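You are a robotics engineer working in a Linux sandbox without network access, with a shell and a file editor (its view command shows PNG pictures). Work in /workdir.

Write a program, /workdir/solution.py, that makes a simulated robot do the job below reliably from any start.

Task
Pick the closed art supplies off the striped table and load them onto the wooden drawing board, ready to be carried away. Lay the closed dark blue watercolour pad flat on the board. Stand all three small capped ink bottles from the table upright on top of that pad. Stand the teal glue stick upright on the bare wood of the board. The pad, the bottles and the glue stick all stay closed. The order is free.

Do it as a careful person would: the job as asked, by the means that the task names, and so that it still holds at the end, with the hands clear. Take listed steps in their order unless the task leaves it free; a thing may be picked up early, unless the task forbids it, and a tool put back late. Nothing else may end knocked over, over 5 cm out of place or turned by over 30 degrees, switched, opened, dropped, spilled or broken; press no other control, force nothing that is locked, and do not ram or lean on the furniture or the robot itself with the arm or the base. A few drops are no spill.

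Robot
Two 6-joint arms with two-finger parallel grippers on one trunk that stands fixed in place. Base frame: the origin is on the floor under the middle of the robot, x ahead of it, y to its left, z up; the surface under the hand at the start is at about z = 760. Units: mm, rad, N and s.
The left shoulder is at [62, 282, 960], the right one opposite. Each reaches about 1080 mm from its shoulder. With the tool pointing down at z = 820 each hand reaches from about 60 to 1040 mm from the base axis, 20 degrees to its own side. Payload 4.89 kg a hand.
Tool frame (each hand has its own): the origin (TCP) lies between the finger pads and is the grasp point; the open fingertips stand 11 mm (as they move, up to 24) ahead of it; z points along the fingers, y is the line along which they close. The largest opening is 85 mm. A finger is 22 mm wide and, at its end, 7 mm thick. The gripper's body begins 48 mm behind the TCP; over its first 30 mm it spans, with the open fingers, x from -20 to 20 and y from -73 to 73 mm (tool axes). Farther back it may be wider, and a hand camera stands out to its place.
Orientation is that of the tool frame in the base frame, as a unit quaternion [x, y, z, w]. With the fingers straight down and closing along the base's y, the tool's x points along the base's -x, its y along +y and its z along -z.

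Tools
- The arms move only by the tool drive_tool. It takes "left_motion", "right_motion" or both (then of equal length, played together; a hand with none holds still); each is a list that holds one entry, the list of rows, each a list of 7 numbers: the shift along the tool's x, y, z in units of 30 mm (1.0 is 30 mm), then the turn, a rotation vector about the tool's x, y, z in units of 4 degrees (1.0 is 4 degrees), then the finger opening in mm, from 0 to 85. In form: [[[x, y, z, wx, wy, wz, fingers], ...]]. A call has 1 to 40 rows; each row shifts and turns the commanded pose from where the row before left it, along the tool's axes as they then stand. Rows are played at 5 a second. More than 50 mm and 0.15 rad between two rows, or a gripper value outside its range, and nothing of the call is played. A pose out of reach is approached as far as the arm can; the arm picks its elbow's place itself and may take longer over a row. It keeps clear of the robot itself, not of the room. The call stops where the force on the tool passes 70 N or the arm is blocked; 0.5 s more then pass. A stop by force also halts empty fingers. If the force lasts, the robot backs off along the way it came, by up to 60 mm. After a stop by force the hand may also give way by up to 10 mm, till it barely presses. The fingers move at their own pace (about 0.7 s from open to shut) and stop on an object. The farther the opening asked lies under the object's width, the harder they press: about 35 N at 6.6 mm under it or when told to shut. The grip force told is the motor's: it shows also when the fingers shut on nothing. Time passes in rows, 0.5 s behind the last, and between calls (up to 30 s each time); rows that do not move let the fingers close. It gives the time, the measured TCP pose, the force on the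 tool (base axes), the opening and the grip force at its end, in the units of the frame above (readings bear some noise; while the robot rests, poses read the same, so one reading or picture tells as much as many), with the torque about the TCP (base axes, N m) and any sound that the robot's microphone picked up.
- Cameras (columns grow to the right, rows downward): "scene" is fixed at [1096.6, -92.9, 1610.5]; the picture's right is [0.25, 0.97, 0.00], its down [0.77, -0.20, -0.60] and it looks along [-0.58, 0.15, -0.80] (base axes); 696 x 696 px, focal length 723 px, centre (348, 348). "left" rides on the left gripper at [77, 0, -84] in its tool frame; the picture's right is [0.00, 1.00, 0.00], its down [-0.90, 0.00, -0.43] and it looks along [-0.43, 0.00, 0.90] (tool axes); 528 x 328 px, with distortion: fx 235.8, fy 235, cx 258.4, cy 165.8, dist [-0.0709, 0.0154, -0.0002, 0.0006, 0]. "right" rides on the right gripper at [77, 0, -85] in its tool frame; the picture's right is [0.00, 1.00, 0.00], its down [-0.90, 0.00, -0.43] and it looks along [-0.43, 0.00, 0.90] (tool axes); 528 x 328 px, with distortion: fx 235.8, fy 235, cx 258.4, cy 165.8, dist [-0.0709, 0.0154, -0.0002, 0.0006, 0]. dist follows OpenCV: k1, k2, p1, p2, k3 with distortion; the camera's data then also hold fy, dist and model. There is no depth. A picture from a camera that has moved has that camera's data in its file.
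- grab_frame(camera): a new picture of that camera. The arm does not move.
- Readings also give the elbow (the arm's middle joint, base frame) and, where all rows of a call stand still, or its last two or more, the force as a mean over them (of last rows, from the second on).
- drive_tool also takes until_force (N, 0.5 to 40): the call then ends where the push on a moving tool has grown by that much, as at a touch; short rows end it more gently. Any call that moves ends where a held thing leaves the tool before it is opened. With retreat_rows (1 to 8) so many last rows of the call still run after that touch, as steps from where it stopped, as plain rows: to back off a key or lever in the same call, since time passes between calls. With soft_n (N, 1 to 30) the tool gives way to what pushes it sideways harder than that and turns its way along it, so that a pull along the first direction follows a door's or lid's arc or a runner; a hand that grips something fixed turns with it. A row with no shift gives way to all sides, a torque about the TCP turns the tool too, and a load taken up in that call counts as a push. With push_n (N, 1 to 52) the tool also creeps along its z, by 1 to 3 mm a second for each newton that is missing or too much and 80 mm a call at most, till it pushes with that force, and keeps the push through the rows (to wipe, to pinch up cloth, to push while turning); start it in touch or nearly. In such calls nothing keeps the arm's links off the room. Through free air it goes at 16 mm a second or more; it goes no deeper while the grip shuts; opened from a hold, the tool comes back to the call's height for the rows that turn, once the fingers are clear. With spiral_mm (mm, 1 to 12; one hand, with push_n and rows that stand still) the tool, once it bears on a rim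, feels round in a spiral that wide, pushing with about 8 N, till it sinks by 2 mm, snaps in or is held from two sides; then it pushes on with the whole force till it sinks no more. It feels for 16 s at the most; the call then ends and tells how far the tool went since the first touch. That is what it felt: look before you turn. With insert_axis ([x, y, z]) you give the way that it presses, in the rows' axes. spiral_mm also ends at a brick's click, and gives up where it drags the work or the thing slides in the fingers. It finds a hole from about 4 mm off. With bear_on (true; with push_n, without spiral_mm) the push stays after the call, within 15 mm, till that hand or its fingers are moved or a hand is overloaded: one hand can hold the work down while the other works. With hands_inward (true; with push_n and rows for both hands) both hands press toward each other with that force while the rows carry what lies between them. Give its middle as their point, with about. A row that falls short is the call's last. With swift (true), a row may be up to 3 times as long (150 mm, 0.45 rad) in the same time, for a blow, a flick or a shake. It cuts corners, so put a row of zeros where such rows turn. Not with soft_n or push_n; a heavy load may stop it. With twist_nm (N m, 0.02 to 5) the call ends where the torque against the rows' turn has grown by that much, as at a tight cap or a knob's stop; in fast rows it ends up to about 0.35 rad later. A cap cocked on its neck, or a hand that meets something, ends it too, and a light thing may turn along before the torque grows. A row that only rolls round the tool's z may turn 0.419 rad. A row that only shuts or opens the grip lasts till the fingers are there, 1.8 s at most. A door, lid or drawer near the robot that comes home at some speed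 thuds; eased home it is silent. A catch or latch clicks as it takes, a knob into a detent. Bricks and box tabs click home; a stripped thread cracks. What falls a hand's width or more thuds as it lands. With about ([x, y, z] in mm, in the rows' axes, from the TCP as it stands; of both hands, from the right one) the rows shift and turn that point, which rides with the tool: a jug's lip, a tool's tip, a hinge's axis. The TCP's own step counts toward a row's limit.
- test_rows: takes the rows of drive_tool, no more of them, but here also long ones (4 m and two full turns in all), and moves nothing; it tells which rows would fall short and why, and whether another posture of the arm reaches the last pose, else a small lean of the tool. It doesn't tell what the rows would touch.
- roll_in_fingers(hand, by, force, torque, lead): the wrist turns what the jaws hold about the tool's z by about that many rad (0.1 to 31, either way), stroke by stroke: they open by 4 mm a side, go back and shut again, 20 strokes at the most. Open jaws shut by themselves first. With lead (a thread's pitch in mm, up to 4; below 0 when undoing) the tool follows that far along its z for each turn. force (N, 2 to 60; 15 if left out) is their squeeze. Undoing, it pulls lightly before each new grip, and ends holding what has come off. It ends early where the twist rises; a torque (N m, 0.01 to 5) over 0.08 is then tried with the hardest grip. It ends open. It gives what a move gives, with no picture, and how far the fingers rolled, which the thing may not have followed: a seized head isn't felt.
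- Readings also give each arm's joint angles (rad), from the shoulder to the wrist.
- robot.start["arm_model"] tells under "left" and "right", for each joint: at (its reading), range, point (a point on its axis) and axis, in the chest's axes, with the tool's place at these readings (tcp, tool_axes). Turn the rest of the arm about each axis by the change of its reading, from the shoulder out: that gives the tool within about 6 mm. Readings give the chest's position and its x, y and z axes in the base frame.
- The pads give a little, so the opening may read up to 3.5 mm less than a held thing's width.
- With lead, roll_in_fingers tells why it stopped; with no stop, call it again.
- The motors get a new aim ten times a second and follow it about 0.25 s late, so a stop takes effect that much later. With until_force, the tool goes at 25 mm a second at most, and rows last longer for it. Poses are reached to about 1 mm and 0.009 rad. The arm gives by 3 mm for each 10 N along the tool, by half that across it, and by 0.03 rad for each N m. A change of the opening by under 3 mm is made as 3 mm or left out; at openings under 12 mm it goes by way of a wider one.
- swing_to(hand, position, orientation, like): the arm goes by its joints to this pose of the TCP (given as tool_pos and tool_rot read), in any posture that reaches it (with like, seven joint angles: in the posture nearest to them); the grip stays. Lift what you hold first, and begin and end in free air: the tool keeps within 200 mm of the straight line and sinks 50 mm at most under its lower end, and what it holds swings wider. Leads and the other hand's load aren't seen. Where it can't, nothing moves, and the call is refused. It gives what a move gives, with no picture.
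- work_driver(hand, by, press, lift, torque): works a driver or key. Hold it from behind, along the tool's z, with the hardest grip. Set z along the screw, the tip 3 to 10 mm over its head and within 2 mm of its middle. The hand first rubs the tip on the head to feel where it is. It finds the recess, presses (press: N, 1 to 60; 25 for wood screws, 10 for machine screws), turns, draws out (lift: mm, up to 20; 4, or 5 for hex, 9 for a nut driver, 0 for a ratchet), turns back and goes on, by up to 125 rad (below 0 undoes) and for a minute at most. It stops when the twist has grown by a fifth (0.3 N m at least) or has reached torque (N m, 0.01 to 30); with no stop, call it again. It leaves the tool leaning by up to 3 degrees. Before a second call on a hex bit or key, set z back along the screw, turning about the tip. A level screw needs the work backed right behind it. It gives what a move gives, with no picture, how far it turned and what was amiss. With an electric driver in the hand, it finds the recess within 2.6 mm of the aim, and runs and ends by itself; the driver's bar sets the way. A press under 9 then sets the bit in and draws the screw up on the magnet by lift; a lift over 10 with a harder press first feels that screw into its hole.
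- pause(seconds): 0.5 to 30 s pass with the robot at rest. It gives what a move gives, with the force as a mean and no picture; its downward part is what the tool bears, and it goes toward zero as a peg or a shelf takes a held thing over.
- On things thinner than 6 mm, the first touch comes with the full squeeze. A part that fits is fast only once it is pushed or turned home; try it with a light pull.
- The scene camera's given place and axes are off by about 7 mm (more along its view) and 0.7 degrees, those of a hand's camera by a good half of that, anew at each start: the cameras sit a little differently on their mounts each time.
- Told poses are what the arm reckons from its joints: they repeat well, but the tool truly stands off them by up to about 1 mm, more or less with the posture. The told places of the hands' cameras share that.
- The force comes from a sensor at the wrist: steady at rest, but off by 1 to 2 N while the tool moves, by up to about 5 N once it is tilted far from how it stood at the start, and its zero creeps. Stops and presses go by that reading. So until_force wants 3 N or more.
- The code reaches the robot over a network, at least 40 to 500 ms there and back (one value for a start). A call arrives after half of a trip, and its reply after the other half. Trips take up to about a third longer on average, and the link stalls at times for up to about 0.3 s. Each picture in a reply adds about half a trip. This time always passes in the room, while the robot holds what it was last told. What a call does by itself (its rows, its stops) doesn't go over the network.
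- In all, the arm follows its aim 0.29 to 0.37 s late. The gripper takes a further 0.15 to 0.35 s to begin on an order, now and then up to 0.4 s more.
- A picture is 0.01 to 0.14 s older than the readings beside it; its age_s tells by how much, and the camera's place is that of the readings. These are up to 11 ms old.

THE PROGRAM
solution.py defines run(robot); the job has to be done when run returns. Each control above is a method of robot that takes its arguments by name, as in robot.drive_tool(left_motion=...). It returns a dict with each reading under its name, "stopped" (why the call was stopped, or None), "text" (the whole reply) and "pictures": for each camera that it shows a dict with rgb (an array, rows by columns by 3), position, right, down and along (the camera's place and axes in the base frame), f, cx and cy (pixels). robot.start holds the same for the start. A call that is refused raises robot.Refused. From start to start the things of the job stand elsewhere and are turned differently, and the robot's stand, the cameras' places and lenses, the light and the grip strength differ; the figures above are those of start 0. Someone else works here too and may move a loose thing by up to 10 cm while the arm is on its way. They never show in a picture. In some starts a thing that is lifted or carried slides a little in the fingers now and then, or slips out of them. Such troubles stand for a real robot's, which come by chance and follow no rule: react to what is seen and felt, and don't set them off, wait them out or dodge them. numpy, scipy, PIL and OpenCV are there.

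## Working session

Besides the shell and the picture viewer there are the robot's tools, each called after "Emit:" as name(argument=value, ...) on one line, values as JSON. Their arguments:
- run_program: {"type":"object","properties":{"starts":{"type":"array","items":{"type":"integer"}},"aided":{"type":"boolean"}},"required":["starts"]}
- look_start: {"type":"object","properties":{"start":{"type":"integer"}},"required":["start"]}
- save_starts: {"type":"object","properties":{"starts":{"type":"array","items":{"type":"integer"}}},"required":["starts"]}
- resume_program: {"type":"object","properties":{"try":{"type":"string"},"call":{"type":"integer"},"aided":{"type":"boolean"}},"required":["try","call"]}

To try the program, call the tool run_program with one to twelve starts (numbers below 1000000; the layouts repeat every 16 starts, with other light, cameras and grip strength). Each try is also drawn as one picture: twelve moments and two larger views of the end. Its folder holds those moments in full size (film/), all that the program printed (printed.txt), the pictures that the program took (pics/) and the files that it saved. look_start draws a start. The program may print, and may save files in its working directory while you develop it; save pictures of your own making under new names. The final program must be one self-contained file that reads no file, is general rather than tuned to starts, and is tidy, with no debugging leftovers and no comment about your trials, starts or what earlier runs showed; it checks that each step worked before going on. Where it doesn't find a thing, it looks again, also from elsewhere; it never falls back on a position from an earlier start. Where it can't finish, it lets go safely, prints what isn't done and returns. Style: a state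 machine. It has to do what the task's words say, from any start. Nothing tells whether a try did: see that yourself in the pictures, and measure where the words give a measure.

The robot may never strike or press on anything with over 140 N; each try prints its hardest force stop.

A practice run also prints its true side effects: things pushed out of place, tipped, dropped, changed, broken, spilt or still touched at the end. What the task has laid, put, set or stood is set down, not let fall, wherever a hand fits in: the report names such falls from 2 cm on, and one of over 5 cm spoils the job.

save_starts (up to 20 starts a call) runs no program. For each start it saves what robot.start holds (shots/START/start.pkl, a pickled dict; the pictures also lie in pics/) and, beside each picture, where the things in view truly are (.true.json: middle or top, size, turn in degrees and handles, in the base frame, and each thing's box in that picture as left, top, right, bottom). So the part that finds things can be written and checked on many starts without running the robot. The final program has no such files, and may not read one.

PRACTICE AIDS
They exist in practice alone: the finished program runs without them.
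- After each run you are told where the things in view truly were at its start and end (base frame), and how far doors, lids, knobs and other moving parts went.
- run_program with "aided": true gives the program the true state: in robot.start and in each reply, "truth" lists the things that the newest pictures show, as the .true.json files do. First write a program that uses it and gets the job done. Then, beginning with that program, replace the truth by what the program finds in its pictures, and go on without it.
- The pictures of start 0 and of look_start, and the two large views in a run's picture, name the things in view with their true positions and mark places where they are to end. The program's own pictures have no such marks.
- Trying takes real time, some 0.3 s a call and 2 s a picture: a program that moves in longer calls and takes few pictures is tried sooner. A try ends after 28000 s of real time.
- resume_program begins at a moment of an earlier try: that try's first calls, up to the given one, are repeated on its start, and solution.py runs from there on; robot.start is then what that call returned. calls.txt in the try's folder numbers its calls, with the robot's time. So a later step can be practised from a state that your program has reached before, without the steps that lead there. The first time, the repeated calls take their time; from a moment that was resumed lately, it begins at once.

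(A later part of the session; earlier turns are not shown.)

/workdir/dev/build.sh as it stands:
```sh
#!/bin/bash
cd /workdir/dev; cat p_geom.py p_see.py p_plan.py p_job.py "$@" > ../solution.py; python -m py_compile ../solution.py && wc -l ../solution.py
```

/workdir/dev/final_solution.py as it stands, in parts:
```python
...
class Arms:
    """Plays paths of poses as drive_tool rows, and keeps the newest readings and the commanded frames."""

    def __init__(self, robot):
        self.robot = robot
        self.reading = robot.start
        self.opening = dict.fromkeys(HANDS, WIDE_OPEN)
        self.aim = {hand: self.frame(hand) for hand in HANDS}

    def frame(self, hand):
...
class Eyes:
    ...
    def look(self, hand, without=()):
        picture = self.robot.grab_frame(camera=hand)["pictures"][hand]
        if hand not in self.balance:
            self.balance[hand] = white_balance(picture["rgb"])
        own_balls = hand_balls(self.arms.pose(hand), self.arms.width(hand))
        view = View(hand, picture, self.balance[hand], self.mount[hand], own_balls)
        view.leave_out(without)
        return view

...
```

Emit:
run_program(starts=[400000,410001,420002,430003,440004,450005,460006,470007,480008,490009,500010,510011])

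```text
start 400000: the program ran to its end; ended at 242 s after 124 calls; force stops 0; side effects: none; picture: runs/025_start400000/film.png
truly, at the start (base frame, mm): small watercolour block middle [515.0, -100.0, 765.0], turned 0.0 degrees; drawing board middle [655.0, 258.0, 763.0], turned 85.0 degrees; red ink bottle middle [570.0, -260.0, 791.0], turned -90.0 degrees; green ink bottle middle [680.0, -300.0, 791.0], turned -90.0 degrees; blue ink bottle middle [700.0, 0.0, 791.0], turned -90.0 degrees; glue stick middle [849.0, 287.0, 808.0], turned 36.0 degrees; lid middle [680.0, -300.0, 818.0], turned -90.0 degrees; lid middle [570.0, -260.0, 818.0], turned -90.0 degrees; mixing dish middle [795.0, -410.0, 767.0], turned -87.0 degrees; mixing flap middle [840.0, -215.0, 772.0], turned to 180.0 degrees (shut 0.0, open 180.0); paper towel middle [820.0, -145.0, 760.0], its own corners [[767.0, -64.0, 761.0], [740.0, -201.0, 760.0], [873.0, -227.0, 760.0], [899.0, -89.0, 761.0]], 0% lying open; pearl green pan middle [910.0, -253.0, 767.0], turned -90.0 degrees; small watercolour block cover middle [515.0, -102.0, 772.0], turned to -0.0 degrees (shut 0.0, open 180.0); pearl blue pan middle [910.0, -237.0, 767.0], turned -90.0 degrees; measuring jug middle [795.0, -640.0, 832.0], turned -98.0 degrees; mint pan middle [932.0, -301.0, 767.0], turned -90.0 degrees
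truly, at the end (base frame, mm): small watercolour block middle [649.0, 196.0, 771.0], turned 85.0 degrees; drawing board middle [655.0, 258.0, 763.0], turned 85.0 degrees; red ink bottle middle [674.0, 192.0, 809.0], turned -117.0 degrees; green ink bottle middle [617.0, 146.0, 809.0], turned -50.0 degrees; blue ink bottle middle [629.0, 249.0, 809.0], turned -69.0 degrees; glue stick middle [730.0, 357.0, 814.0], turned 42.0 degrees; lid middle [629.0, 249.0, 836.0], turned -69.0 degrees; lid middle [674.0, 192.0, 836.0], turned -117.0 degrees; lid middle [617.0, 146.0, 836.0], turned -50.0 degrees; small watercolour block cover middle [651.0, 196.0, 778.0], turned to -0.0 degrees (shut 0.0, open 180.0)
truly, parts that move: mixing flap turns from 0 (shut) to 180 (open) degrees: 180 at the start, 180 to 180 on the way, 180 at the end; small watercolour block cover turns from 0 (shut) to 180 (open) degrees: -0 at the start, -0 to -0 on the way, -0 at the end; tube drawer slides from 0 (shut) to 300 (open) mm: 0 at the start, 0 to 0 on the way, 0 at the end; brush drawer slides from 0 (shut) to 300 (open) mm: 0 at the start, 0 to 0 on the way, 0 at the end
Done.

start 410001: the program ran to its end; ended at 241 s after 143 calls; force stops 0; side effects: none; picture: runs/025_start410001/film.png
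truly, at the start (base frame, mm): small watercolour block middle [465.0, -69.0, 765.0], turned 100.0 degrees; drawing board middle [541.0, 288.0, 763.0], turned 86.0 degrees; red ink bottle middle [520.0, -260.0, 791.0], turned -90.0 degrees; green ink bottle middle [630.0, -300.0, 791.0], turned -90.0 degrees; blue ink bottle middle [650.0, 0.0, 791.0], turned -90.0 degrees; glue stick middle [782.0, 174.0, 808.0], turned 10.0 degrees; lid middle [520.0, -260.0, 818.0], turned -90.0 degrees; lid middle [630.0, -300.0, 818.0], turned -90.0 degrees; lid middle [650.0, 0.0, 818.0], turned -90.0 degrees; small watercolour block cover middle [466.0, -69.0, 772.0], turned to -0.0 degrees (shut 0.0, open 180.0); mixing flap middle [790.0, -215.0, 772.0], turned to 180.0 degrees (shut 0.0, open 180.0); mixing dish middle [745.0, -410.0, 767.0], turned -87.0 degrees; paper towel middle [770.0, -145.0, 760.0], its own corners [[717.0, -64.0, 761.0], [690.0, -201.0, 760.0], [823.0, -227.0, 760.0], [849.0, -89.0, 761.0]], 0% lying open; flower painting middle [843.0, 30.0, 761.0], its own corners [[764.0, 112.0, 762.0], [775.0, -57.0, 763.0], [920.0, -50.0, 762.0], [914.0, 115.0, 762.0]], 0% lying open
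truly, at the end (base frame, mm): small watercolour block middle [536.0, 225.0, 771.0], turned 86.0 degrees; drawing board middle [541.0, 288.0, 763.0], turned 86.0 degrees; red ink bottle middle [565.0, 221.0, 809.0], turned 9.0 degrees; green ink bottle middle [508.0, 174.0, 809.0], turned -54.0 degrees; blue ink bottle middle [515.0, 278.0, 809.0], turned -69.0 degrees; glue stick middle [611.0, 388.0, 814.0], turned 30.0 degrees; lid middle [515.0, 278.0, 836.0], turned -69.0 degrees; lid middle [565.0, 221.0, 836.0], turned 9.0 degrees; lid middle [508.0, 174.0, 836.0], turned -54.0 degrees; small watercolour block cover middle [537.0, 225.0, 778.0], turned to -0.0 degrees (shut 0.0, open 180.0); paper towel middle [770.0, -145.0, 760.0], its own corners [[717.0, -64.0, 761.0], [690.0, -201.0, 760.0], [823.0, -227.0, 760.0], [849.0, -89.0, 761.0]], 0% lying open
truly, parts that move: small watercolour block cover turns from 0 (shut) to 180 (open) degrees: -0 at the start, -0 to -0 on the way, -0 at the end; mixing flap turns from 0 (shut) to 180 (open) degrees: 180 at the start, 180 to 180 on the way, 180 at the end
Done.

start 420002: the program ran to its end; ended at 582 s after 310 calls; force stops 0; side effects: drawing board was pushed out of place; picture: runs/025_start420002/film.png
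truly, at the start (base frame, mm): small watercolour block middle [547.0, -52.0, 765.0], turned 104.0 degrees; drawing board middle [581.0, 289.0, 763.0], turned 0.0 degrees; red ink bottle middle [570.0, -210.0, 791.0], turned -90.0 degrees; green ink bottle middle [680.0, -250.0, 791.0], turned -90.0 degrees; blue ink bottle middle [700.0, 50.0, 791.0], turned -90.0 degrees; glue stick middle [852.0, 463.0, 808.0], turned 36.0 degrees; lid middle [570.0, -210.0, 818.0], turned -90.0 degrees; lid middle [680.0, -250.0, 818.0], turned -90.0 degrees; lid middle [700.0, 50.0, 818.0], turned -90.0 degrees; small watercolour block cover middle [548.0, -52.0, 772.0], turned to -0.0 degrees (shut 0.0, open 180.0); mixing dish middle [795.0, -360.0, 767.0], turned -87.0 degrees; mixing flap middle [840.0, -165.0, 772.0], turned to 180.0 degrees (shut 0.0, open 180.0); paper towel middle [820.0, -95.0, 760.0], its own corners [[767.0, -14.0, 761.0], [740.0, -151.0, 760.0], [873.0, -177.0, 760.0], [899.0, -39.0, 761.0]], 0% lying open; flower painting middle [893.0, 80.0, 761.0], its own corners [[814.0, 162.0, 762.0], [825.0, -7.0, 763.0], [970.0, 0.0, 762.0], [964.0, 165.0, 762.0]], 0% lying open
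truly, at the end (base frame, mm): small watercolour block middle [586.0, 226.0, 771.0], turned 92.0 degrees; drawing board middle [586.0, 225.0, 763.0], turned 1.0 degrees; red ink bottle middle [558.0, 226.0, 809.0], turned -73.0 degrees; green ink bottle middle [613.0, 279.0, 809.0], turned -5.0 degrees; blue ink bottle middle [612.0, 174.0, 809.0], turned -89.0 degrees; glue stick middle [722.0, 326.0, 814.0], turned 28.0 degrees; lid middle [613.0, 279.0, 836.0], turned -5.0 degrees; lid middle [558.0, 226.0, 836.0], turned -73.0 degrees; lid middle [612.0, 174.0, 836.0], turned -89.0 degrees; small watercolour block cover middle [587.0, 226.0, 778.0], turned to -0.0 degrees (shut 0.0, open 180.0)
truly, parts that move: small watercolour block cover turns from 0 (shut) to 180 (open) degrees: -0 at the start, -0 to -0 on the way, -0 at the end; mixing flap turns from 0 (shut) to 180 (open) degrees: 180 at the start, 180 to 180 on the way, 180 at the end; tube drawer slides from 0 (shut) to 300 (open) mm: 0 at the start, 0 to 0 on the way, 0 at the end; brush drawer slides from 0 (shut) to 300 (open) mm: 0 at the start, 0 to 0 on the way, 0 at the end
Done.

start 430003: the program ran to its end; ended at 243 s after 124 calls; force stops 0; side effects: none; picture: runs/025_start430003/film.png
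truly, at the start (base frame, mm): small watercolour block middle [583.0, -77.0, 765.0], turned 8.0 degrees; drawing board middle [651.0, 273.0, 763.0], turned -123.0 degrees; red ink bottle middle [620.0, -260.0, 791.0], turned -90.0 degrees; green ink bottle middle [730.0, -300.0, 791.0], turned -90.0 degrees; blue ink bottle middle [750.0, 0.0, 791.0], turned -90.0 degrees; glue stick middle [1040.0, 153.0, 808.0], turned -104.0 degrees; lid middle [620.0, -260.0, 818.0], turned -90.0 degrees; lid middle [730.0, -300.0, 818.0], turned -90.0 degrees; small watercolour block cover middle [583.0, -78.0, 772.0], turned to -0.0 degrees (shut 0.0, open 180.0); lid middle [750.0, 0.0, 818.0], turned -90.0 degrees; mixing dish middle [845.0, -410.0, 767.0], turned -87.0 degrees; mixing flap middle [890.0, -215.0, 772.0], turned to 180.0 degrees (shut 0.0, open 180.0); paper towel middle [870.0, -145.0, 760.0], its own corners [[817.0, -64.0, 761.0], [790.0, -201.0, 760.0], [923.0, -227.0, 760.0], [949.0, -89.0, 761.0]], 0% lying open
truly, at the end (base frame, mm): small watercolour block middle [616.0, 221.0, 771.0], turned 57.0 degrees; drawing board middle [651.0, 273.0, 763.0], turned -123.0 degrees; red ink bottle middle [638.0, 201.0, 809.0], turned -10.0 degrees; green ink bottle middle [566.0, 187.0, 809.0], turned -48.0 degrees; blue ink bottle middle [620.0, 275.0, 809.0], turned -69.0 degrees; glue stick middle [804.0, 337.0, 814.0], turned -94.0 degrees; lid middle [620.0, 275.0, 836.0], turned -69.0 degrees; lid middle [566.0, 187.0, 836.0], turned -48.0 degrees; lid middle [638.0, 201.0, 836.0], turned -10.0 degrees; small watercolour block cover middle [617.0, 220.0, 778.0], turned to -0.0 degrees (shut 0.0, open 180.0)
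truly, parts that move: small watercolour block cover turns from 0 (shut) to 180 (open) degrees: -0 at the start, -0 to -0 on the way, -0 at the end; mixing flap turns from 0 (shut) to 180 (open) degrees: 180 at the start, 180 to 180 on the way, 180 at the end; brush drawer slides from 0 (shut) to 300 (open) mm: 0 at the start, 0 to 0 on the way, 0 at the end; tube drawer slides from 0 (shut) to 300 (open) mm: 0 at the start, 0 to 0 on the way, 0 at the end
Done.

start 440004: the program ran to its end; ended at 250 s after 124 calls; force stops 0; side effects: none; picture: runs/025_start440004/film.png
truly, at the start (base frame, mm): small watercolour block middle [537.0, -45.0, 765.0], turned -114.0 degrees; drawing board middle [734.0, 279.0, 763.0], turned -175.0 degrees; red ink bottle middle [570.0, -260.0, 791.0], turned -90.0 degrees; green ink bottle middle [680.0, -300.0, 791.0], turned -90.0 degrees; blue ink bottle middle [700.0, 0.0, 791.0], turned -90.0 degrees; glue stick middle [955.0, 204.0, 808.0], turned -16.0 degrees; lid middle [570.0, -260.0, 818.0], turned -90.0 degrees; lid middle [680.0, -300.0, 818.0], turned -90.0 degrees; lid middle [700.0, 0.0, 818.0], turned -90.0 degrees; small watercolour block cover middle [536.0, -45.0, 772.0], turned to -0.0 degrees (shut 0.0, open 180.0); mixing flap middle [840.0, -215.0, 772.0], turned to 180.0 degrees (shut 0.0, open 180.0); paper towel middle [820.0, -145.0, 760.0], its own corners [[767.0, -64.0, 761.0], [740.0, -201.0, 760.0], [873.0, -227.0, 760.0], [899.0, -89.0, 761.0]], 0% lying open; mixing dish middle [795.0, -410.0, 767.0], turned -87.0 degrees; flower painting middle [893.0, 30.0, 761.0], its own corners [[814.0, 112.0, 762.0], [825.0, -57.0, 763.0], [970.0, -50.0, 762.0], [964.0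, 115.0, 762.0]], 0% lying open; silver pan middle [910.0, -221.0, 767.0], turned -90.0 degrees; pearl blue pan middle [910.0, -237.0, 767.0], turned -90.0 degrees
truly, at the end (base frame, mm): small watercolour block middle [650.0, 273.0, 771.0], turned -85.0 degrees; drawing board middle [734.0, 279.0, 763.0], turned -175.0 degrees; red ink bottle middle [671.0, 274.0, 809.0], turned -66.0 degrees; green ink bottle middle [625.0, 216.0, 809.0], turned -43.0 degrees; blue ink bottle middle [618.0, 320.0, 809.0], turned -64.0 degrees; glue stick middle [843.0, 224.0, 814.0], turned -15.0 degrees; lid middle [618.0, 320.0, 836.0], turned -64.0 degrees; lid middle [625.0, 216.0, 836.0], turned -43.0 degrees; lid middle [671.0, 274.0, 836.0], turned -66.0 degrees; small watercolour block cover middle [648.0, 273.0, 778.0], turned to -0.0 degrees (shut 0.0, open 180.0)
truly, parts that move: small watercolour block cover turns from 0 (shut) to 180 (open) degrees: -0 at the start, -0 to -0 on the way, -0 at the end; mixing flap turns from 0 (shut) to 180 (open) degrees: 180 at the start, 180 to 180 on the way, 180 at the end; brush drawer slides from 0 (shut) to 300 (open) mm: 0 at the start, 0 to 0 on the way, 0 at the end; tube drawer slides from 0 (shut) to 300 (open) mm: 0 at the start, 0 to 0 on the way, 0 at the end
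Done.

start 450005: the program ran to its end; ended at 218 s after 124 calls; force stops 0; side effects: none; picture: runs/025_start450005/film.png
truly, at the start (base frame, mm): small watercolour block middle [557.0, -174.0, 765.0], turned 162.0 degrees; drawing board middle [625.0, 144.0, 763.0], turned 177.0 degrees; red ink bottle middle [570.0, -310.0, 791.0], turned -90.0 degrees; green ink bottle middle [680.0, -350.0, 791.0], turned -90.0 degrees; blue ink bottle middle [700.0, -50.0, 791.0], turned -90.0 degrees; glue stick middle [1031.0, 75.0, 808.0], turned -75.0 degrees; lid middle [570.0, -310.0, 818.0], turned -90.0 degrees; lid middle [680.0, -350.0, 818.0], turned -90.0 degrees; small watercolour block cover middle [557.0, -173.0, 772.0], turned to -0.0 degrees (shut 0.0, open 180.0); mixing dish middle [795.0, -460.0, 767.0], turned -87.0 degrees; lid middle [700.0, -50.0, 818.0], turned -90.0 degrees; mixing flap middle [840.0, -265.0, 772.0], turned to 180.0 degrees (shut 0.0, open 180.0); measuring jug middle [795.0, -690.0, 832.0], turned -98.0 degrees; paper towel middle [820.0, -195.0, 760.0], its own corners [[767.0, -114.0, 761.0], [740.0, -251.0, 760.0], [873.0, -277.0, 760.0], [899.0, -139.0, 761.0]], 0% lying open
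truly, at the end (base frame, mm): small watercolour block middle [624.0, 144.0, 771.0], turned 87.0 degrees; drawing board middle [625.0, 144.0, 763.0], turned 178.0 degrees; red ink bottle middle [648.0, 143.0, 809.0], turned -113.0 degrees; green ink bottle middle [596.0, 91.0, 809.0], turned -50.0 degrees; blue ink bottle middle [601.0, 195.0, 809.0], turned -70.0 degrees; glue stick middle [761.0, 74.0, 814.0], turned -48.0 degrees; lid middle [601.0, 195.0, 836.0], turned -70.0 degrees; lid middle [648.0, 143.0, 836.0], turned -113.0 degrees; lid middle [596.0, 91.0, 836.0], turned -50.0 degrees; small watercolour block cover middle [625.0, 144.0, 778.0], turned to -0.0 degrees (shut 0.0, open 180.0)
truly, parts that move: small watercolour block cover turns from 0 (shut) to 180 (open) degrees: -0 at the start, -0 to -0 on the way, -0 at the end; mixing flap turns from 0 (shut) to 180 (open) degrees: 180 at the start, 180 to 180 on the way, 180 at the end; brush drawer slides from 0 (shut) to 300 (open) mm: 0 at the start, 0 to 0 on the way, 0 at the end; tube drawer slides from 0 (shut) to 300 (open) mm: 0 at the start, 0 to 0 on the way, 0 at the end
Done.

start 460006: the program ran to its end; ended at 220 s after 124 calls; force stops 0; side effects: none; picture: runs/025_start460006/film.png
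truly, at the start (base frame, mm): small watercolour block middle [498.0, -98.0, 765.0], turned 176.0 degrees; drawing board middle [597.0, 287.0, 763.0], turned -100.0 degrees; red ink bottle middle [520.0, -210.0, 791.0], turned -90.0 degrees; green ink bottle middle [630.0, -250.0, 791.0], turned -90.0 degrees; blue ink bottle middle [650.0, 50.0, 791.0], turned -90.0 degrees; glue stick middle [868.0, 232.0, 808.0], turned -132.0 degrees; lid middle [630.0, -250.0, 818.0], turned -90.0 degrees; lid middle [520.0, -210.0, 818.0], turned -90.0 degrees; lid middle [650.0, 50.0, 818.0], turned -90.0 degrees; mixing dish middle [745.0, -360.0, 767.0], turned -87.0 degrees; mixing flap middle [790.0, -165.0, 772.0], turned to 180.0 degrees (shut 0.0, open 180.0); sponge middle [890.0, -350.0, 776.0]; pearl green pan middle [860.0, -203.0, 767.0], turned -90.0 degrees; measuring jug middle [745.0, -590.0, 832.0], turned -98.0 degrees; mint pan middle [882.0, -251.0, 767.0], turned -90.0 degrees; pearl blue pan middle [860.0, -187.0, 767.0], turned -90.0 degrees
truly, at the end (base frame, mm): small watercolour block middle [588.0, 225.0, 771.0], turned -100.0 degrees; drawing board middle [597.0, 287.0, 763.0], turned -100.0 degrees; red ink bottle middle [614.0, 216.0, 809.0], turned 0.0 degrees; green ink bottle middle [553.0, 178.0, 809.0], turned -53.0 degrees; blue ink bottle middle [570.0, 280.0, 809.0], turned -70.0 degrees; glue stick middle [677.0, 379.0, 814.0], turned -120.0 degrees; lid middle [570.0, 280.0, 836.0], turned -70.0 degrees; lid middle [614.0, 216.0, 836.0], turned 0.0 degrees; lid middle [553.0, 178.0, 836.0], turned -53.0 degrees; small watercolour block cover middle [586.0, 226.0, 778.0], turned to -0.0 degrees (shut 0.0, open 180.0)
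truly, parts that move: mixing flap turns from 0 (shut) to 180 (open) degrees: 180 at the start, 180 to 180 on the way, 180 at the end; small watercolour block cover turns from 0 (shut) to 180 (open) degrees: -0 at the start, -0 to -0 on the way, -0 at the end; brush drawer slides from 0 (shut) to 300 (open) mm: 0 at the start, 0 to 0 on the way, 0 at the end
Done.

start 470007: the program ran to its end; ended at 267 s after 163 calls; force stops 0; side effects: none; picture: runs/025_start470007/film.png
truly, at the start (base frame, mm): small watercolour block middle [507.0, -18.0, 765.0], turned 179.0 degrees; drawing board middle [550.0, 266.0, 763.0], turned -172.0 degrees; red ink bottle middle [520.0, -260.0, 791.0], turned -90.0 degrees; green ink bottle middle [630.0, -300.0, 791.0], turned -90.0 degrees; blue ink bottle middle [650.0, 0.0, 791.0], turned -90.0 degrees; glue stick middle [1012.0, 150.0, 808.0], turned 19.0 degrees; lid middle [630.0, -300.0, 818.0], turned -90.0 degrees; lid middle [520.0, -260.0, 818.0], turned -90.0 degrees; mixing flap middle [790.0, -215.0, 772.0], turned to 180.0 degrees (shut 0.0, open 180.0); mixing dish middle [745.0, -410.0, 767.0], turned -87.0 degrees; paper towel middle [770.0, -145.0, 760.0], its own corners [[717.0, -64.0, 761.0], [690.0, -201.0, 760.0], [823.0, -227.0, 760.0], [849.0, -89.0, 761.0]], 0% lying open; pearl green pan middle [860.0, -253.0, 767.0], turned -90.0 degrees; pearl blue pan middle [860.0, -237.0, 767.0], turned -90.0 degrees; silver pan middle [860.0, -221.0, 767.0], turned -90.0 degrees; bright gold pan middle [861.0, -205.0, 767.0], turned -90.0 degrees; pale gold pan middle [861.0, -189.0, 767.0], turned -90.0 degrees
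truly, at the end (base frame, mm): small watercolour block middle [551.0, 266.0, 771.0], turned -82.0 degrees; drawing board middle [550.0, 266.0, 763.0], turned -172.0 degrees; red ink bottle middle [577.0, 268.0, 809.0], turned -137.0 degrees; green ink bottle middle [530.0, 210.0, 809.0], turned -39.0 degrees; blue ink bottle middle [517.0, 315.0, 809.0], turned -66.0 degrees; glue stick middle [700.0, 191.0, 814.0], turned 49.0 degrees; lid middle [517.0, 315.0, 836.0], turned -66.0 degrees; lid middle [577.0, 268.0, 836.0], turned -137.0 degrees; lid middle [530.0, 210.0, 836.0], turned -39.0 degrees; small watercolour block cover middle [549.0, 266.0, 778.0], turned to -0.0 degrees (shut 0.0, open 180.0); paper towel middle [770.0, -145.0, 760.0], its own corners [[717.0, -64.0, 761.0], [690.0, -201.0, 760.0], [823.0, -227.0, 760.0], [849.0, -89.0, 761.0]], 0% lying open
truly, parts that move: mixing flap turns from 0 (shut) to 180 (open) degrees: 180 at the start, 180 to 180 on the way, 180 at the end; small watercolour block cover turns from 0 (shut) to 180 (open) degrees: -0 at the start, -0 to -0 on the way, -0 at the end; brush drawer slides from 0 (shut) to 300 (open) mm: 0 at the start, 0 to 0 on the way, 0 at the end; water mister trigger turns from 0 (shut) to 20 (open) degrees: -0 at the start, -0 to -0 on the way, -0 at the end
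Done.

start 480008: the program ran to its end; ended at 305 s after 162 calls; force stops 0; side effects: none; picture: runs/025_start480008/film.png
truly, at the start (base frame, mm): small watercolour block middle [532.0, -125.0, 765.0], turned 27.0 degrees; drawing board middle [622.0, 275.0, 763.0], turned 3.0 degrees; red ink bottle middle [570.0, -260.0, 791.0], turned -90.0 degrees; green ink bottle middle [680.0, -300.0, 791.0], turned -90.0 degrees; blue ink bottle middle [700.0, 0.0, 791.0], turned -90.0 degrees; glue stick middle [767.0, -17.0, 808.0], turned 9.0 degrees; lid middle [570.0, -260.0, 818.0], turned -90.0 degrees; lid middle [680.0, -300.0, 818.0], turned -90.0 degrees; small watercolour block cover middle [533.0, -126.0, 772.0], turned to -0.0 degrees (shut 0.0, open 180.0); lid middle [700.0, 0.0, 818.0], turned -90.0 degrees; mixing flap middle [840.0, -215.0, 772.0], turned to 180.0 degrees (shut 0.0, open 180.0); paper towel middle [820.0, -145.0, 760.0], its own corners [[767.0, -64.0, 761.0], [740.0, -201.0, 760.0], [873.0, -227.0, 760.0], [899.0, -89.0, 761.0]], 0% lying open; mixing dish middle [795.0, -410.0, 767.0], turned -87.0 degrees
truly, at the end (base frame, mm): small watercolour block middle [621.0, 275.0, 771.0], turned 93.0 degrees; drawing board middle [622.0, 275.0, 763.0], turned 3.0 degrees; red ink bottle middle [647.0, 276.0, 809.0], turned -62.0 degrees; green ink bottle middle [594.0, 221.0, 809.0], turned -48.0 degrees; blue ink bottle middle [592.0, 324.0, 809.0], turned -63.0 degrees; glue stick middle [765.0, 188.0, 814.0], turned 23.0 degrees; lid middle [592.0, 324.0, 836.0], turned -63.0 degrees; lid middle [594.0, 221.0, 836.0], turned -48.0 degrees; lid middle [647.0, 276.0, 836.0], turned -62.0 degrees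; small watercolour block cover middle [622.0, 275.0, 778.0], turned to -0.0 degrees (shut 0.0, open 180.0)
truly, parts that move: small watercolour block cover turns from 0 (shut) to 180 (open) degrees: -0 at the start, -0 to -0 on the way, -0 at the end; mixing flap turns from 0 (shut) to 180 (open) degrees: 180 at the start, 180 to 180 on the way, 180 at the end; brush drawer slides from 0 (shut) to 300 (open) mm: 0 at the start, 0 to 0 on the way, 0 at the end; tube drawer slides from 0 (shut) to 300 (open) mm: 0 at the start, 0 to 0 on the way, 0 at the end
Done.

start 490009: the program ran to its end; ended at 309 s after 189 calls; force stops 0; side effects: none; picture: runs/025_start490009/film.png
truly, at the start (base frame, mm): small watercolour block middle [486.0, -62.0, 765.0], turned 0.0 degrees; drawing board middle [576.0, 184.0, 763.0], turned -178.0 degrees; red ink bottle middle [520.0, -260.0, 791.0], turned -90.0 degrees; green ink bottle middle [630.0, -300.0, 791.0], turned -90.0 degrees; blue ink bottle middle [650.0, 0.0, 791.0], turned -90.0 degrees; glue stick middle [828.0, 245.0, 808.0], turned 166.0 degrees; lid middle [520.0, -260.0, 818.0], turned -90.0 degrees; lid middle [630.0, -300.0, 818.0], turned -90.0 degrees; small watercolour block cover middle [486.0, -63.0, 772.0], turned to -0.0 degrees (shut 0.0, open 180.0); lid middle [650.0, 0.0, 818.0], turned -90.0 degrees; paper towel middle [770.0, -145.0, 760.0], its own corners [[717.0, -64.0, 761.0], [690.0, -201.0, 760.0], [823.0, -227.0, 760.0], [849.0, -89.0, 761.0]], 0% lying open; mixing flap middle [790.0, -215.0, 772.0], turned to 180.0 degrees (shut 0.0, open 180.0); mixing dish middle [745.0, -410.0, 767.0], turned -87.0 degrees; pearl pink pan middle [861.0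, -173.0, 767.0], turned -90.0 degrees; pale gold pan middle [861.0, -189.0, 767.0], turned -90.0 degrees; deep gold pan middle [861.0, -157.0, 767.0], turned -90.0 degrees
truly, at the end (base frame, mm): small watercolour block middle [575.0, 182.0, 771.0], turned 92.0 degrees; drawing board middle [576.0, 184.0, 763.0], turned -178.0 degrees; red ink bottle middle [600.0, 182.0, 809.0], turned -115.0 degrees; green ink bottle middle [552.0, 129.0, 809.0], turned -46.0 degrees; blue ink bottle middle [547.0, 232.0, 809.0], turned -89.0 degrees; glue stick middle [714.0, 252.0, 814.0], turned 171.0 degrees; lid middle [547.0, 232.0, 836.0], turned -89.0 degrees; lid middle [600.0, 182.0, 836.0], turned -115.0 degrees; lid middle [552.0, 129.0, 836.0], turned -46.0 degrees; small watercolour block cover middle [576.0, 182.0, 778.0], turned to -0.0 degrees (shut 0.0, open 180.0); paper towel middle [770.0, -145.0, 760.0], its own corners [[717.0, -64.0, 761.0], [690.0, -201.0, 760.0], [823.0, -227.0, 760.0], [849.0, -89.0, 761.0]], 0% lying open
truly, parts that move: small watercolour block cover turns from 0 (shut) to 180 (open) degrees: -0 at the start, -0 to -0 on the way, -0 at the end; mixing flap turns from 0 (shut) to 180 (open) degrees: 180 at the start, 180 to 180 on the way, 180 at the end; brush drawer slides from 0 (shut) to 300 (open) mm: 0 at the start, 0 to 0 on the way, 0 at the end
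Done.

start 500010: the program ran to its end; ended at 437 s after 211 calls; force stops 0; side effects: none; picture: runs/025_start500010/film.png
truly, at the start (base frame, mm): small watercolour block middle [561.0, -68.0, 765.0], turned -9.0 degrees; drawing board middle [581.0, 389.0, 763.0], turned 93.0 degrees; red ink bottle middle [570.0, -260.0, 791.0], turned -90.0 degrees; green ink bottle middle [680.0, -300.0, 791.0], turned -90.0 degrees; blue ink bottle middle [700.0, 0.0, 791.0], turned -90.0 degrees; glue stick middle [1068.0, 211.0, 808.0], turned -47.0 degrees; lid middle [570.0, -260.0, 818.0], turned -90.0 degrees; lid middle [680.0, -300.0, 818.0], turned -90.0 degrees; small watercolour block cover middle [561.0, -70.0, 772.0], turned to -0.0 degrees (shut 0.0, open 180.0); mixing dish middle [795.0, -410.0, 767.0], turned -87.0 degrees; mixing flap middle [840.0, -215.0, 772.0], turned to 180.0 degrees (shut 0.0, open 180.0); lid middle [700.0, 0.0, 818.0], turned -90.0 degrees; paper towel middle [820.0, -145.0, 760.0], its own corners [[767.0, -64.0, 761.0], [740.0, -201.0, 760.0], [873.0, -227.0, 760.0], [899.0, -89.0, 761.0]], 0% lying open; pearl green pan middle [910.0, -253.0, 767.0], turned -90.0 degrees; pearl blue pan middle [910.0, -237.0, 767.0], turned -90.0 degrees; silver pan middle [910.0, -221.0, 767.0], turned -90.0 degrees
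truly, at the end (base frame, mm): small watercolour block middle [581.0, 325.0, 771.0], turned 93.0 degrees; drawing board middle [581.0, 389.0, 763.0], turned 93.0 degrees; red ink bottle middle [604.0, 324.0, 809.0], turned -57.0 degrees; green ink bottle middle [553.0, 269.0, 809.0], turned -43.0 degrees; blue ink bottle middle [552.0, 373.0, 809.0], turned -56.0 degrees; glue stick middle [638.0, 494.0, 814.0], turned -22.0 degrees; lid middle [553.0, 269.0, 836.0], turned -43.0 degrees; lid middle [604.0, 324.0, 836.0], turned -57.0 degrees; mixing dish middle [795.0, -410.0, 767.0], turned -87.0 degrees; small watercolour block cover middle [582.0, 325.0, 778.0], turned to -0.0 degrees (shut 0.0, open 180.0); flower painting middle [893.0, 30.0, 761.0], its own corners [[814.0, 112.0, 762.0], [825.0, -57.0, 763.0], [970.0, -50.0, 762.0], [964.0, 115.0, 762.0]], 0% lying open; mixing flap middle [840.0, -215.0, 772.0], turned to 180.0 degrees (shut 0.0, open 180.0); sponge middle [940.0, -400.0, 776.0]; mint pan middle [932.0, -301.0, 767.0], turned -90.0 degrees; pearl green pan middle [910.0, -253.0, 767.0], turned -90.0 degrees; lime pan middle [932.0, -285.0, 767.0], turned -90.0 degrees
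truly, parts that move: small watercolour block cover turns from 0 (shut) to 180 (open) degrees: -0 at the start, -0 to -0 on the way, -0 at the end; mixing flap turns from 0 (shut) to 180 (open) degrees: 180 at the start, 180 to 180 on the way, 180 at the end; brush drawer slides from 0 (shut) to 300 (open) mm: 0 at the start, 0 to 0 on the way, 0 at the end; tube drawer slides from 0 (shut) to 300 (open) mm: 0 at the start, 0 to 0 on the way, 0 at the end; water mister trigger turns from 0 (shut) to 20 (open) degrees: -0 at the start, -0 to -0 on the way, -0 at the end
Not done: the pad is not on the board; 3 x ink bottle not standing in place; 1 x glue stick not standing in place

start 510011: the program ran to its end; ended at 209 s after 124 calls; force stops 0; side effects: none; picture: runs/025_start510011/film.png
truly, at the start (base frame, mm): small watercolour block middle [491.0, -134.0, 765.0], turned 116.0 degrees; drawing board middle [539.0, 240.0, 763.0], turned -101.0 degrees; red ink bottle middle [520.0, -310.0, 791.0], turned -90.0 degrees; green ink bottle middle [630.0, -350.0, 791.0], turned -90.0 degrees; blue ink bottle middle [650.0, -50.0, 791.0], turned -90.0 degrees; glue stick middle [769.0, 245.0, 808.0], turned 110.0 degrees; lid middle [520.0, -310.0, 818.0], turned -90.0 degrees; lid middle [630.0, -350.0, 818.0], turned -90.0 degrees; small watercolour block cover middle [492.0, -133.0, 772.0], turned to -0.0 degrees (shut 0.0, open 180.0); lid middle [650.0, -50.0, 818.0], turned -90.0 degrees; paper towel middle [770.0, -195.0, 760.0], its own corners [[717.0, -114.0, 761.0], [690.0, -251.0, 760.0], [823.0, -277.0, 760.0], [849.0, -139.0, 761.0]], 0% lying open; mixing flap middle [790.0, -265.0, 772.0], turned to 180.0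 degrees (shut 0.0, open 180.0); brush drawer middle [596.0, 340.0, 648.0], slid to 0.0 (shut 0.0, open 300.0); pearl pink pan middle [861.0, -223.0, 767.0], turned -90.0 degrees; deep gold pan middle [861.0, -207.0, 767.0], turned -90.0 degrees; pale gold pan middle [861.0, -239.0, 767.0], turned -90.0 degrees
truly, at the end (base frame, mm): small watercolour block middle [526.0, 178.0, 771.0], turned 79.0 degrees; drawing board middle [539.0, 240.0, 763.0], turned -101.0 degrees; red ink bottle middle [552.0, 171.0, 809.0], turned 13.0 degrees; green ink bottle middle [492.0, 132.0, 809.0], turned -42.0 degrees; blue ink bottle middle [512.0, 235.0, 809.0], turned -65.0 degrees; glue stick middle [621.0, 332.0, 814.0], turned 117.0 degrees; lid middle [512.0, 235.0, 836.0], turned -65.0 degrees; lid middle [552.0, 171.0, 836.0], turned 13.0 degrees; lid middle [492.0, 132.0, 836.0], turned -42.0 degrees; small watercolour block cover middle [528.0, 178.0, 778.0], turned to -0.0 degrees (shut 0.0, open 180.0); paper towel middle [770.0, -195.0, 760.0], its own corners [[717.0, -114.0, 761.0], [690.0, -251.0, 760.0], [823.0, -277.0, 760.0], [849.0, -139.0, 761.0]], 0% lying open
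truly, parts that move: small watercolour block cover turns from 0 (shut) to 180 (open) degrees: -0 at the start, -0 to -0 on the way, -0 at the end; mixing flap turns from 0 (shut) to 180 (open) degrees: 180 at the start, 180 to 180 on the way, 180 at the end; brush drawer slides from 0 (shut) to 300 (open) mm: 0 at the start, 0 to 0 on the way, 0 at the end; tube drawer slides from 0 (shut) to 300 (open) mm: 0 at the start, 0 to 0 on the way, 0 at the end
Done.
```

```bash
cd /workdir; md5sum solution.py; dev/build.sh p_dbg.py; ls runs/025_start420002 runs/025_start420002/film | head -30
```

```text
b1a8dee7eb7315a6e971a00d84f204fc  solution.py
1294 ../solution.py
runs/025_start420002:
calls.txt
film
film.png
pics
printed.txt
solution.py

runs/025_start420002/film:
00_0s.png
01_28s.png
02_57s.png
03_93s.png
04_120s.png
05_154s.png
06_192s.png
07_241s.png
08_299s.png
09_396s.png
10_489s.png
11_582s.png
```

View /workdir/runs/025_start420002/film.png

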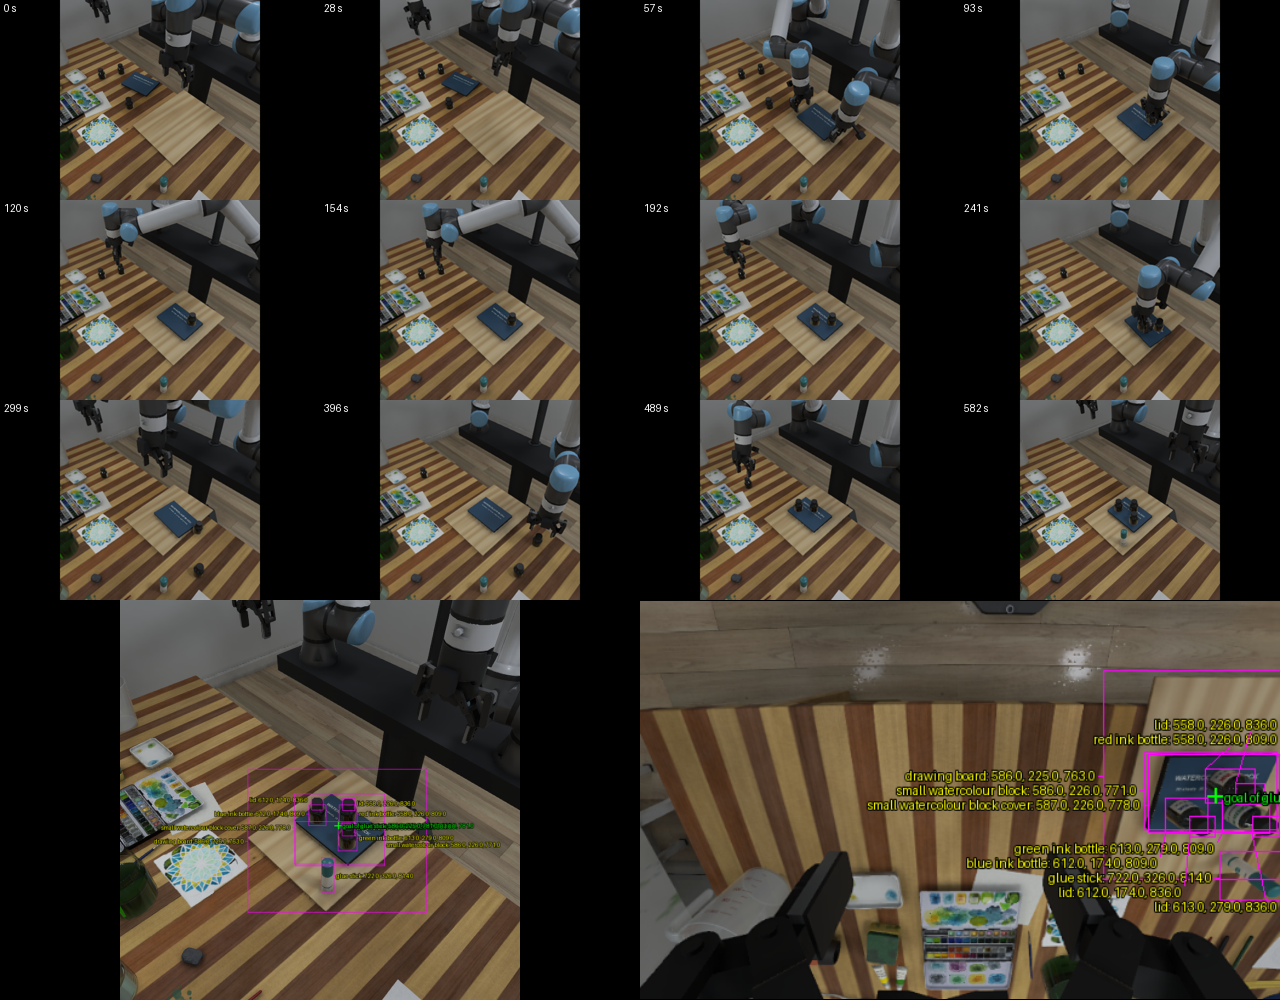

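Emit:
run_program(starts=[420002,500010,490009], aided=true)

```text
start 420002: the program ran to its end; ended at 269 s after 142 calls; force stops 0; side effects: none; picture: runs/026_start420002/film.png
truly, at the start (base frame, mm): small watercolour block middle [547.0, -52.0, 765.0], turned 104.0 degrees; drawing board middle [581.0, 289.0, 763.0], turned 0.0 degrees; red ink bottle middle [570.0, -210.0, 791.0], turned -90.0 degrees; green ink bottle middle [680.0, -250.0, 791.0], turned -90.0 degrees; blue ink bottle middle [700.0, 50.0, 791.0], turned -90.0 degrees; glue stick middle [852.0, 463.0, 808.0], turned 36.0 degrees; lid middle [570.0, -210.0, 818.0], turned -90.0 degrees; lid middle [680.0, -250.0, 818.0], turned -90.0 degrees; lid middle [700.0, 50.0, 818.0], turned -90.0 degrees; small watercolour block cover middle [548.0, -52.0, 772.0], turned to -0.0 degrees (shut 0.0, open 180.0); mixing dish middle [795.0, -360.0, 767.0], turned -87.0 degrees; mixing flap middle [840.0, -165.0, 772.0], turned to 180.0 degrees (shut 0.0, open 180.0); paper towel middle [820.0, -95.0, 760.0], its own corners [[767.0, -14.0, 761.0], [740.0, -151.0, 760.0], [873.0, -177.0, 760.0], [899.0, -39.0, 761.0]], 0% lying open; flower painting middle [893.0, 80.0, 761.0], its own corners [[814.0, 162.0, 762.0], [825.0, -7.0, 763.0], [970.0, 0.0, 762.0], [964.0, 165.0, 762.0]], 0% lying open
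truly, at the end (base frame, mm): small watercolour block middle [580.0, 291.0, 771.0], turned 90.0 degrees; drawing board middle [581.0, 289.0, 763.0], turned 0.0 degrees; red ink bottle middle [607.0, 290.0, 809.0], turned -64.0 degrees; green ink bottle middle [554.0, 237.0, 809.0], turned -56.0 degrees; blue ink bottle middle [556.0, 342.0, 809.0], turned -65.0 degrees; glue stick middle [720.0, 384.0, 814.0], turned 34.0 degrees; lid middle [556.0, 342.0, 836.0], turned -65.0 degrees; lid middle [607.0, 290.0, 836.0], turned -64.0 degrees; lid middle [554.0, 237.0, 836.0], turned -56.0 degrees; small watercolour block cover middle [582.0, 291.0, 778.0], turned to -0.0 degrees (shut 0.0, open 180.0)
truly, parts that move: small watercolour block cover turns from 0 (shut) to 180 (open) degrees: -0 at the start, -0 to -0 on the way, -0 at the end; mixing flap turns from 0 (shut) to 180 (open) degrees: 180 at the start, 180 to 180 on the way, 180 at the end; tube drawer slides from 0 (shut) to 300 (open) mm: 0 at the start, 0 to 0 on the way, 0 at the end; brush drawer slides from 0 (shut) to 300 (open) mm: 0 at the start, 0 to 0 on the way, 0 at the end
Done.

start 500010: the program ran to its end; ended at 443 s after 215 calls; force stops 0; side effects: none; picture: runs/026_start500010/film.png
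truly, at the start (base frame, mm): small watercolour block middle [561.0, -68.0, 765.0], turned -9.0 degrees; drawing board middle [581.0, 389.0, 763.0], turned 93.0 degrees; red ink bottle middle [570.0, -260.0, 791.0], turned -90.0 degrees; green ink bottle middle [680.0, -300.0, 791.0], turned -90.0 degrees; blue ink bottle middle [700.0, 0.0, 791.0], turned -90.0 degrees; glue stick middle [1068.0, 211.0, 808.0], turned -47.0 degrees; lid middle [570.0, -260.0, 818.0], turned -90.0 degrees; lid middle [680.0, -300.0, 818.0], turned -90.0 degrees; small watercolour block cover middle [561.0, -70.0, 772.0], turned to -0.0 degrees (shut 0.0, open 180.0); mixing dish middle [795.0, -410.0, 767.0], turned -87.0 degrees; mixing flap middle [840.0, -215.0, 772.0], turned to 180.0 degrees (shut 0.0, open 180.0); lid middle [700.0, 0.0, 818.0], turned -90.0 degrees; paper towel middle [820.0, -145.0, 760.0], its own corners [[767.0, -64.0, 761.0], [740.0, -201.0, 760.0], [873.0, -227.0, 760.0], [899.0, -89.0, 761.0]], 0% lying open; pearl green pan middle [910.0, -253.0, 767.0], turned -90.0 degrees; pearl blue pan middle [910.0, -237.0, 767.0], turned -90.0 degrees; silver pan middle [910.0, -221.0, 767.0], turned -90.0 degrees
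truly, at the end (base frame, mm): small watercolour block middle [624.0, 328.0, 771.0], turned 93.0 degrees; drawing board middle [581.0, 389.0, 763.0], turned 93.0 degrees; red ink bottle middle [652.0, 328.0, 809.0], turned -58.0 degrees; green ink bottle middle [601.0, 275.0, 809.0], turned -45.0 degrees; blue ink bottle middle [597.0, 378.0, 809.0], turned -57.0 degrees; glue stick middle [640.0, 495.0, 814.0], turned -22.0 degrees; lid middle [601.0, 275.0, 836.0], turned -45.0 degrees; lid middle [652.0, 328.0, 836.0], turned -58.0 degrees; mixing dish middle [795.0, -410.0, 767.0], turned -87.0 degrees; lid middle [597.0, 378.0, 836.0], turned -57.0 degrees; small watercolour block cover middle [625.0, 328.0, 778.0], turned to -0.0 degrees (shut 0.0, open 180.0); flower painting middle [893.0, 30.0, 761.0], its own corners [[814.0, 112.0, 762.0], [825.0, -57.0, 763.0], [970.0, -50.0, 762.0], [964.0, 115.0, 762.0]], 0% lying open; mixing flap middle [840.0, -215.0, 772.0], turned to 180.0 degrees (shut 0.0, open 180.0); sponge middle [940.0, -400.0, 776.0]; mint pan middle [932.0, -301.0, 767.0], turned -90.0 degrees; pearl green pan middle [910.0, -253.0, 767.0], turned -90.0 degrees
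truly, parts that move: small watercolour block cover turns from 0 (shut) to 180 (open) degrees: -0 at the start, -0 to -0 on the way, -0 at the end; mixing flap turns from 0 (shut) to 180 (open) degrees: 180 at the start, 180 to 180 on the way, 180 at the end; brush drawer slides from 0 (shut) to 300 (open) mm: 0 at the start, 0 to 0 on the way, 0 at the end; water mister trigger turns from 0 (shut) to 20 (open) degrees: -0 at the start, -0 to -0 on the way, -0 at the end
Not done: the pad is not on the board; 3 x ink bottle not standing in place; 1 x glue stick not standing in place

start 490009: the program ran to its end; ended at 199 s after 124 calls; force stops 0; side effects: none; picture: runs/026_start490009/film.png
truly, at the start (base frame, mm): small watercolour block middle [486.0, -62.0, 765.0], turned 0.0 degrees; drawing board middle [576.0, 184.0, 763.0], turned -178.0 degrees; red ink bottle middle [520.0, -260.0, 791.0], turned -90.0 degrees; green ink bottle middle [630.0, -300.0, 791.0], turned -90.0 degrees; blue ink bottle middle [650.0, 0.0, 791.0], turned -90.0 degrees; glue stick middle [828.0, 245.0, 808.0], turned 166.0 degrees; lid middle [520.0, -260.0, 818.0], turned -90.0 degrees; lid middle [630.0, -300.0, 818.0], turned -90.0 degrees; small watercolour block cover middle [486.0, -63.0, 772.0], turned to -0.0 degrees (shut 0.0, open 180.0); lid middle [650.0, 0.0, 818.0], turned -90.0 degrees; paper towel middle [770.0, -145.0, 760.0], its own corners [[717.0, -64.0, 761.0], [690.0, -201.0, 760.0], [823.0, -227.0, 760.0], [849.0, -89.0, 761.0]], 0% lying open; mixing flap middle [790.0, -215.0, 772.0], turned to 180.0 degrees (shut 0.0, open 180.0); mixing dish middle [745.0, -410.0, 767.0], turned -87.0 degrees; pearl pink pan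 middle [861.0, -173.0, 767.0], turned -90.0 degrees; pale gold pan middle [861.0, -189.0, 767.0], turned -90.0 degrees; deep gold pan middle [861.0, -157.0, 767.0], turned -90.0 degrees
truly, at the end (base frame, mm): small watercolour block middle [574.0, 182.0, 771.0], turned 92.0 degrees; drawing board middle [576.0, 184.0, 763.0], turned -178.0 degrees; red ink bottle middle [604.0, 180.0, 809.0], turned -115.0 degrees; green ink bottle middle [553.0, 129.0, 809.0], turned -51.0 degrees; blue ink bottle middle [547.0, 231.0, 809.0], turned -72.0 degrees; glue stick middle [713.0, 253.0, 814.0], turned 166.0 degrees; lid middle [547.0, 231.0, 836.0], turned -72.0 degrees; lid middle [604.0, 180.0, 836.0], turned -115.0 degrees; lid middle [553.0, 129.0, 836.0], turned -51.0 degrees; small watercolour block cover middle [575.0, 182.0, 778.0], turned to -0.0 degrees (shut 0.0, open 180.0); paper towel middle [770.0, -145.0, 760.0], its own corners [[717.0, -64.0, 761.0], [690.0, -201.0, 760.0], [823.0, -227.0, 760.0], [849.0, -89.0, 761.0]], 0% lying open
truly, parts that move: small watercolour block cover turns from 0 (shut) to 180 (open) degrees: -0 at the start, -0 to -0 on the way, -0 at the end; mixing flap turns from 0 (shut) to 180 (open) degrees: 180 at the start, 180 to 180 on the way, 180 at the end; brush drawer slides from 0 (shut) to 300 (open) mm: 0 at the start, 0 to 0 on the way, 0 at the end
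Done.
```

```bash
cd /workdir/runs/025_start420002; ls pics | head -8; ls pics | wc -l; cat pics/$(ls pics | grep json | sed -n 10p) | head -c 700; echo; sed -n '60,135p' calls.txt | sed 's/drive_tool/D/; s/grab_frame/g/; s/ s / /' | paste -sd'|'; cd ..; grep "SURVEY\|CALIB\|mounts\|slab CARRY\|PUT_BACK" 026_start500010/log.txt | cut -c1-150
```

```text
000_left.json
000_left.png
000_right.json
000_right.png
000_scene.json
000_scene.png
002_left.json
002_left.png
272
{"position": [701.1, 557.2, 1165.8], "right": [1.0, -0.0001, -0.0017], "down": [0.0006, -0.9023, 0.431], "along": [-0.0016, -0.431, -0.9023], "f": 235.8, "cx": 258.4, "cy": 165.8, "fy": 235.0, "dist": [-0.0709, 0.0154, -0.0002, 0.0006, 0], "model": "radial", "age_s": 0.034}
60 113.0 g|61 113.4 g|62 119.8 D|63 120.1 g|64 124.5 D|65 124.8 g|66 127.7 D|67 129.4 D|68 131.2 D|69 133.2 D|70 134.5 D|71 138.7 D|72 139.0 g|73 139.4 g|74 142.5 D|75 142.7 g|76 143.2 g|77 146.9 D|78 147.2 g|79 147.6 g|80 154.1 D|81 154.3 g|82 159.5 D|83 159.7 g|84 162.6 D|85 164.4 D|86 169.4 D|87 169.7 g|88 172.3 D|89 174.3 D|90 176.2 D|91 177.6 D|92 180.8 D|93 181.1 g|94 181.5 g|95 183.6 D|96 183.9 g|97 184.3 g|98 187.2 D|99 187.5 g|100 187.9 g|101 192.3 D|102 192.6 g|103 197.0 D|104 197.2 g|105 200.1 D|106 202.6 D|107 208.1 D|108 208.3 g|109 213.7 D|110 215.7 D|111 217.7 D|112 219.6 D|113 221.0 D|114 224.1 D|115 224.4 g|116 224.8 g|117 227.1 D|118 227.4 g|119 227.9 g|120 231.7 D|121 231.9 g|122 232.4 g|123 236.4 D|124 236.8 g|125 241.1 D|126 241.4 g|127 244.2 D|128 245.6 D|129 248.6 D|130 252.6 D|131 254.6 D|132 256.5 D|133 258.1 D|134 262.2 D|135 262.6 g
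CALIBRATE t=23 ([560, -70, 760], 171) ([580, 387, 760], 93) i[700, -2, 792] i[679, -303, 792] i[569, -262, 792] g[1068, 210, 808] [0.76 0.68 0.67 0.14
  mounts [-0.3  2.4  0.8 -0.7  0.2  0.5] [-0.7 -2.9 -3.6  0.  -0.2  0.1] [[0.01, -0.02, 121.32], [0.02, 0.01, 125.59]]
SURVEY t=102 ([624, 326, 766], 92) ([581, 387, 760], 93) i[700, -2, 792] i[679, -303, 792] i[569, -262, 792] g[1067, 210, 808] [0.76 0.67 0.66 0.00] [
    slab CARRY blue 0.91 [-0.5  2. ] 0.5
SURVEY t=158 ([624, 326, 766], 92) ([580, 386, 760], 93) i[679, -303, 792] i[569, -262, 792] i[596, 376, 810] g[1067, 210, 808] [0.68 0.67 0.59 0.00] 
    slab CARRY blue 0.92 [1.  2.5] 0.7
SURVEY t=216 ([624, 326, 766], 93) ([580, 387, 760], 93) i[652, 326, 810] i[679, -303, 792] i[596, 376, 810] g[1068, 210, 808] [0.76 0.67 0.59 0.09] [
    slab CARRY blue 0.96 [-1.  1.] 0.2
SURVEY t=274 ([624, 326, 766], 93) None i[652, 326, 810] i[601, 273, 810] i[596, 375, 810] g[1067, 210, 808] [0.72 0.63 0.59 0.00] [0.73]
SURVEY t=301 ([625, 326, 766], 92) ([581, 386, 760], 93) i[652, 326, 810] i[601, 273, 810] i[596, 376, 810] g[1067, 210, 808] [0.72 0.63 0.59 0.00] [0
    slab CARRY board 0.75 [1. 0.] 0.6
SURVEY t=359 ([624, 326, 766], 93) None i[652, 326, 810] i[601, 273, 810] i[596, 376, 810] g[639, 493, 808] [0.72 0.62 0.58 0.00] [0.60]
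SURVEY t=385 ([624, 326, 766], 93) None i[652, 326, 810] i[601, 273, 810] i[597, 375, 810] g[639, 494, 808] [0.73 0.62 0.59 0.07] [0.61]
SURVEY t=412 ([624, 326, 766], 93) None i[652, 326, 810] i[601, 273, 810] i[597, 376, 810] g[639, 494, 808] [0.72 0.62 0.59 0.00] [0.60]
SURVEY t=441 ([624, 326, 766], 93) None i[651, 326, 810] i[601, 273, 810] i[596, 375, 810] g[639, 493, 808] [0.72 0.63 0.59 0.06] [0.60]
```

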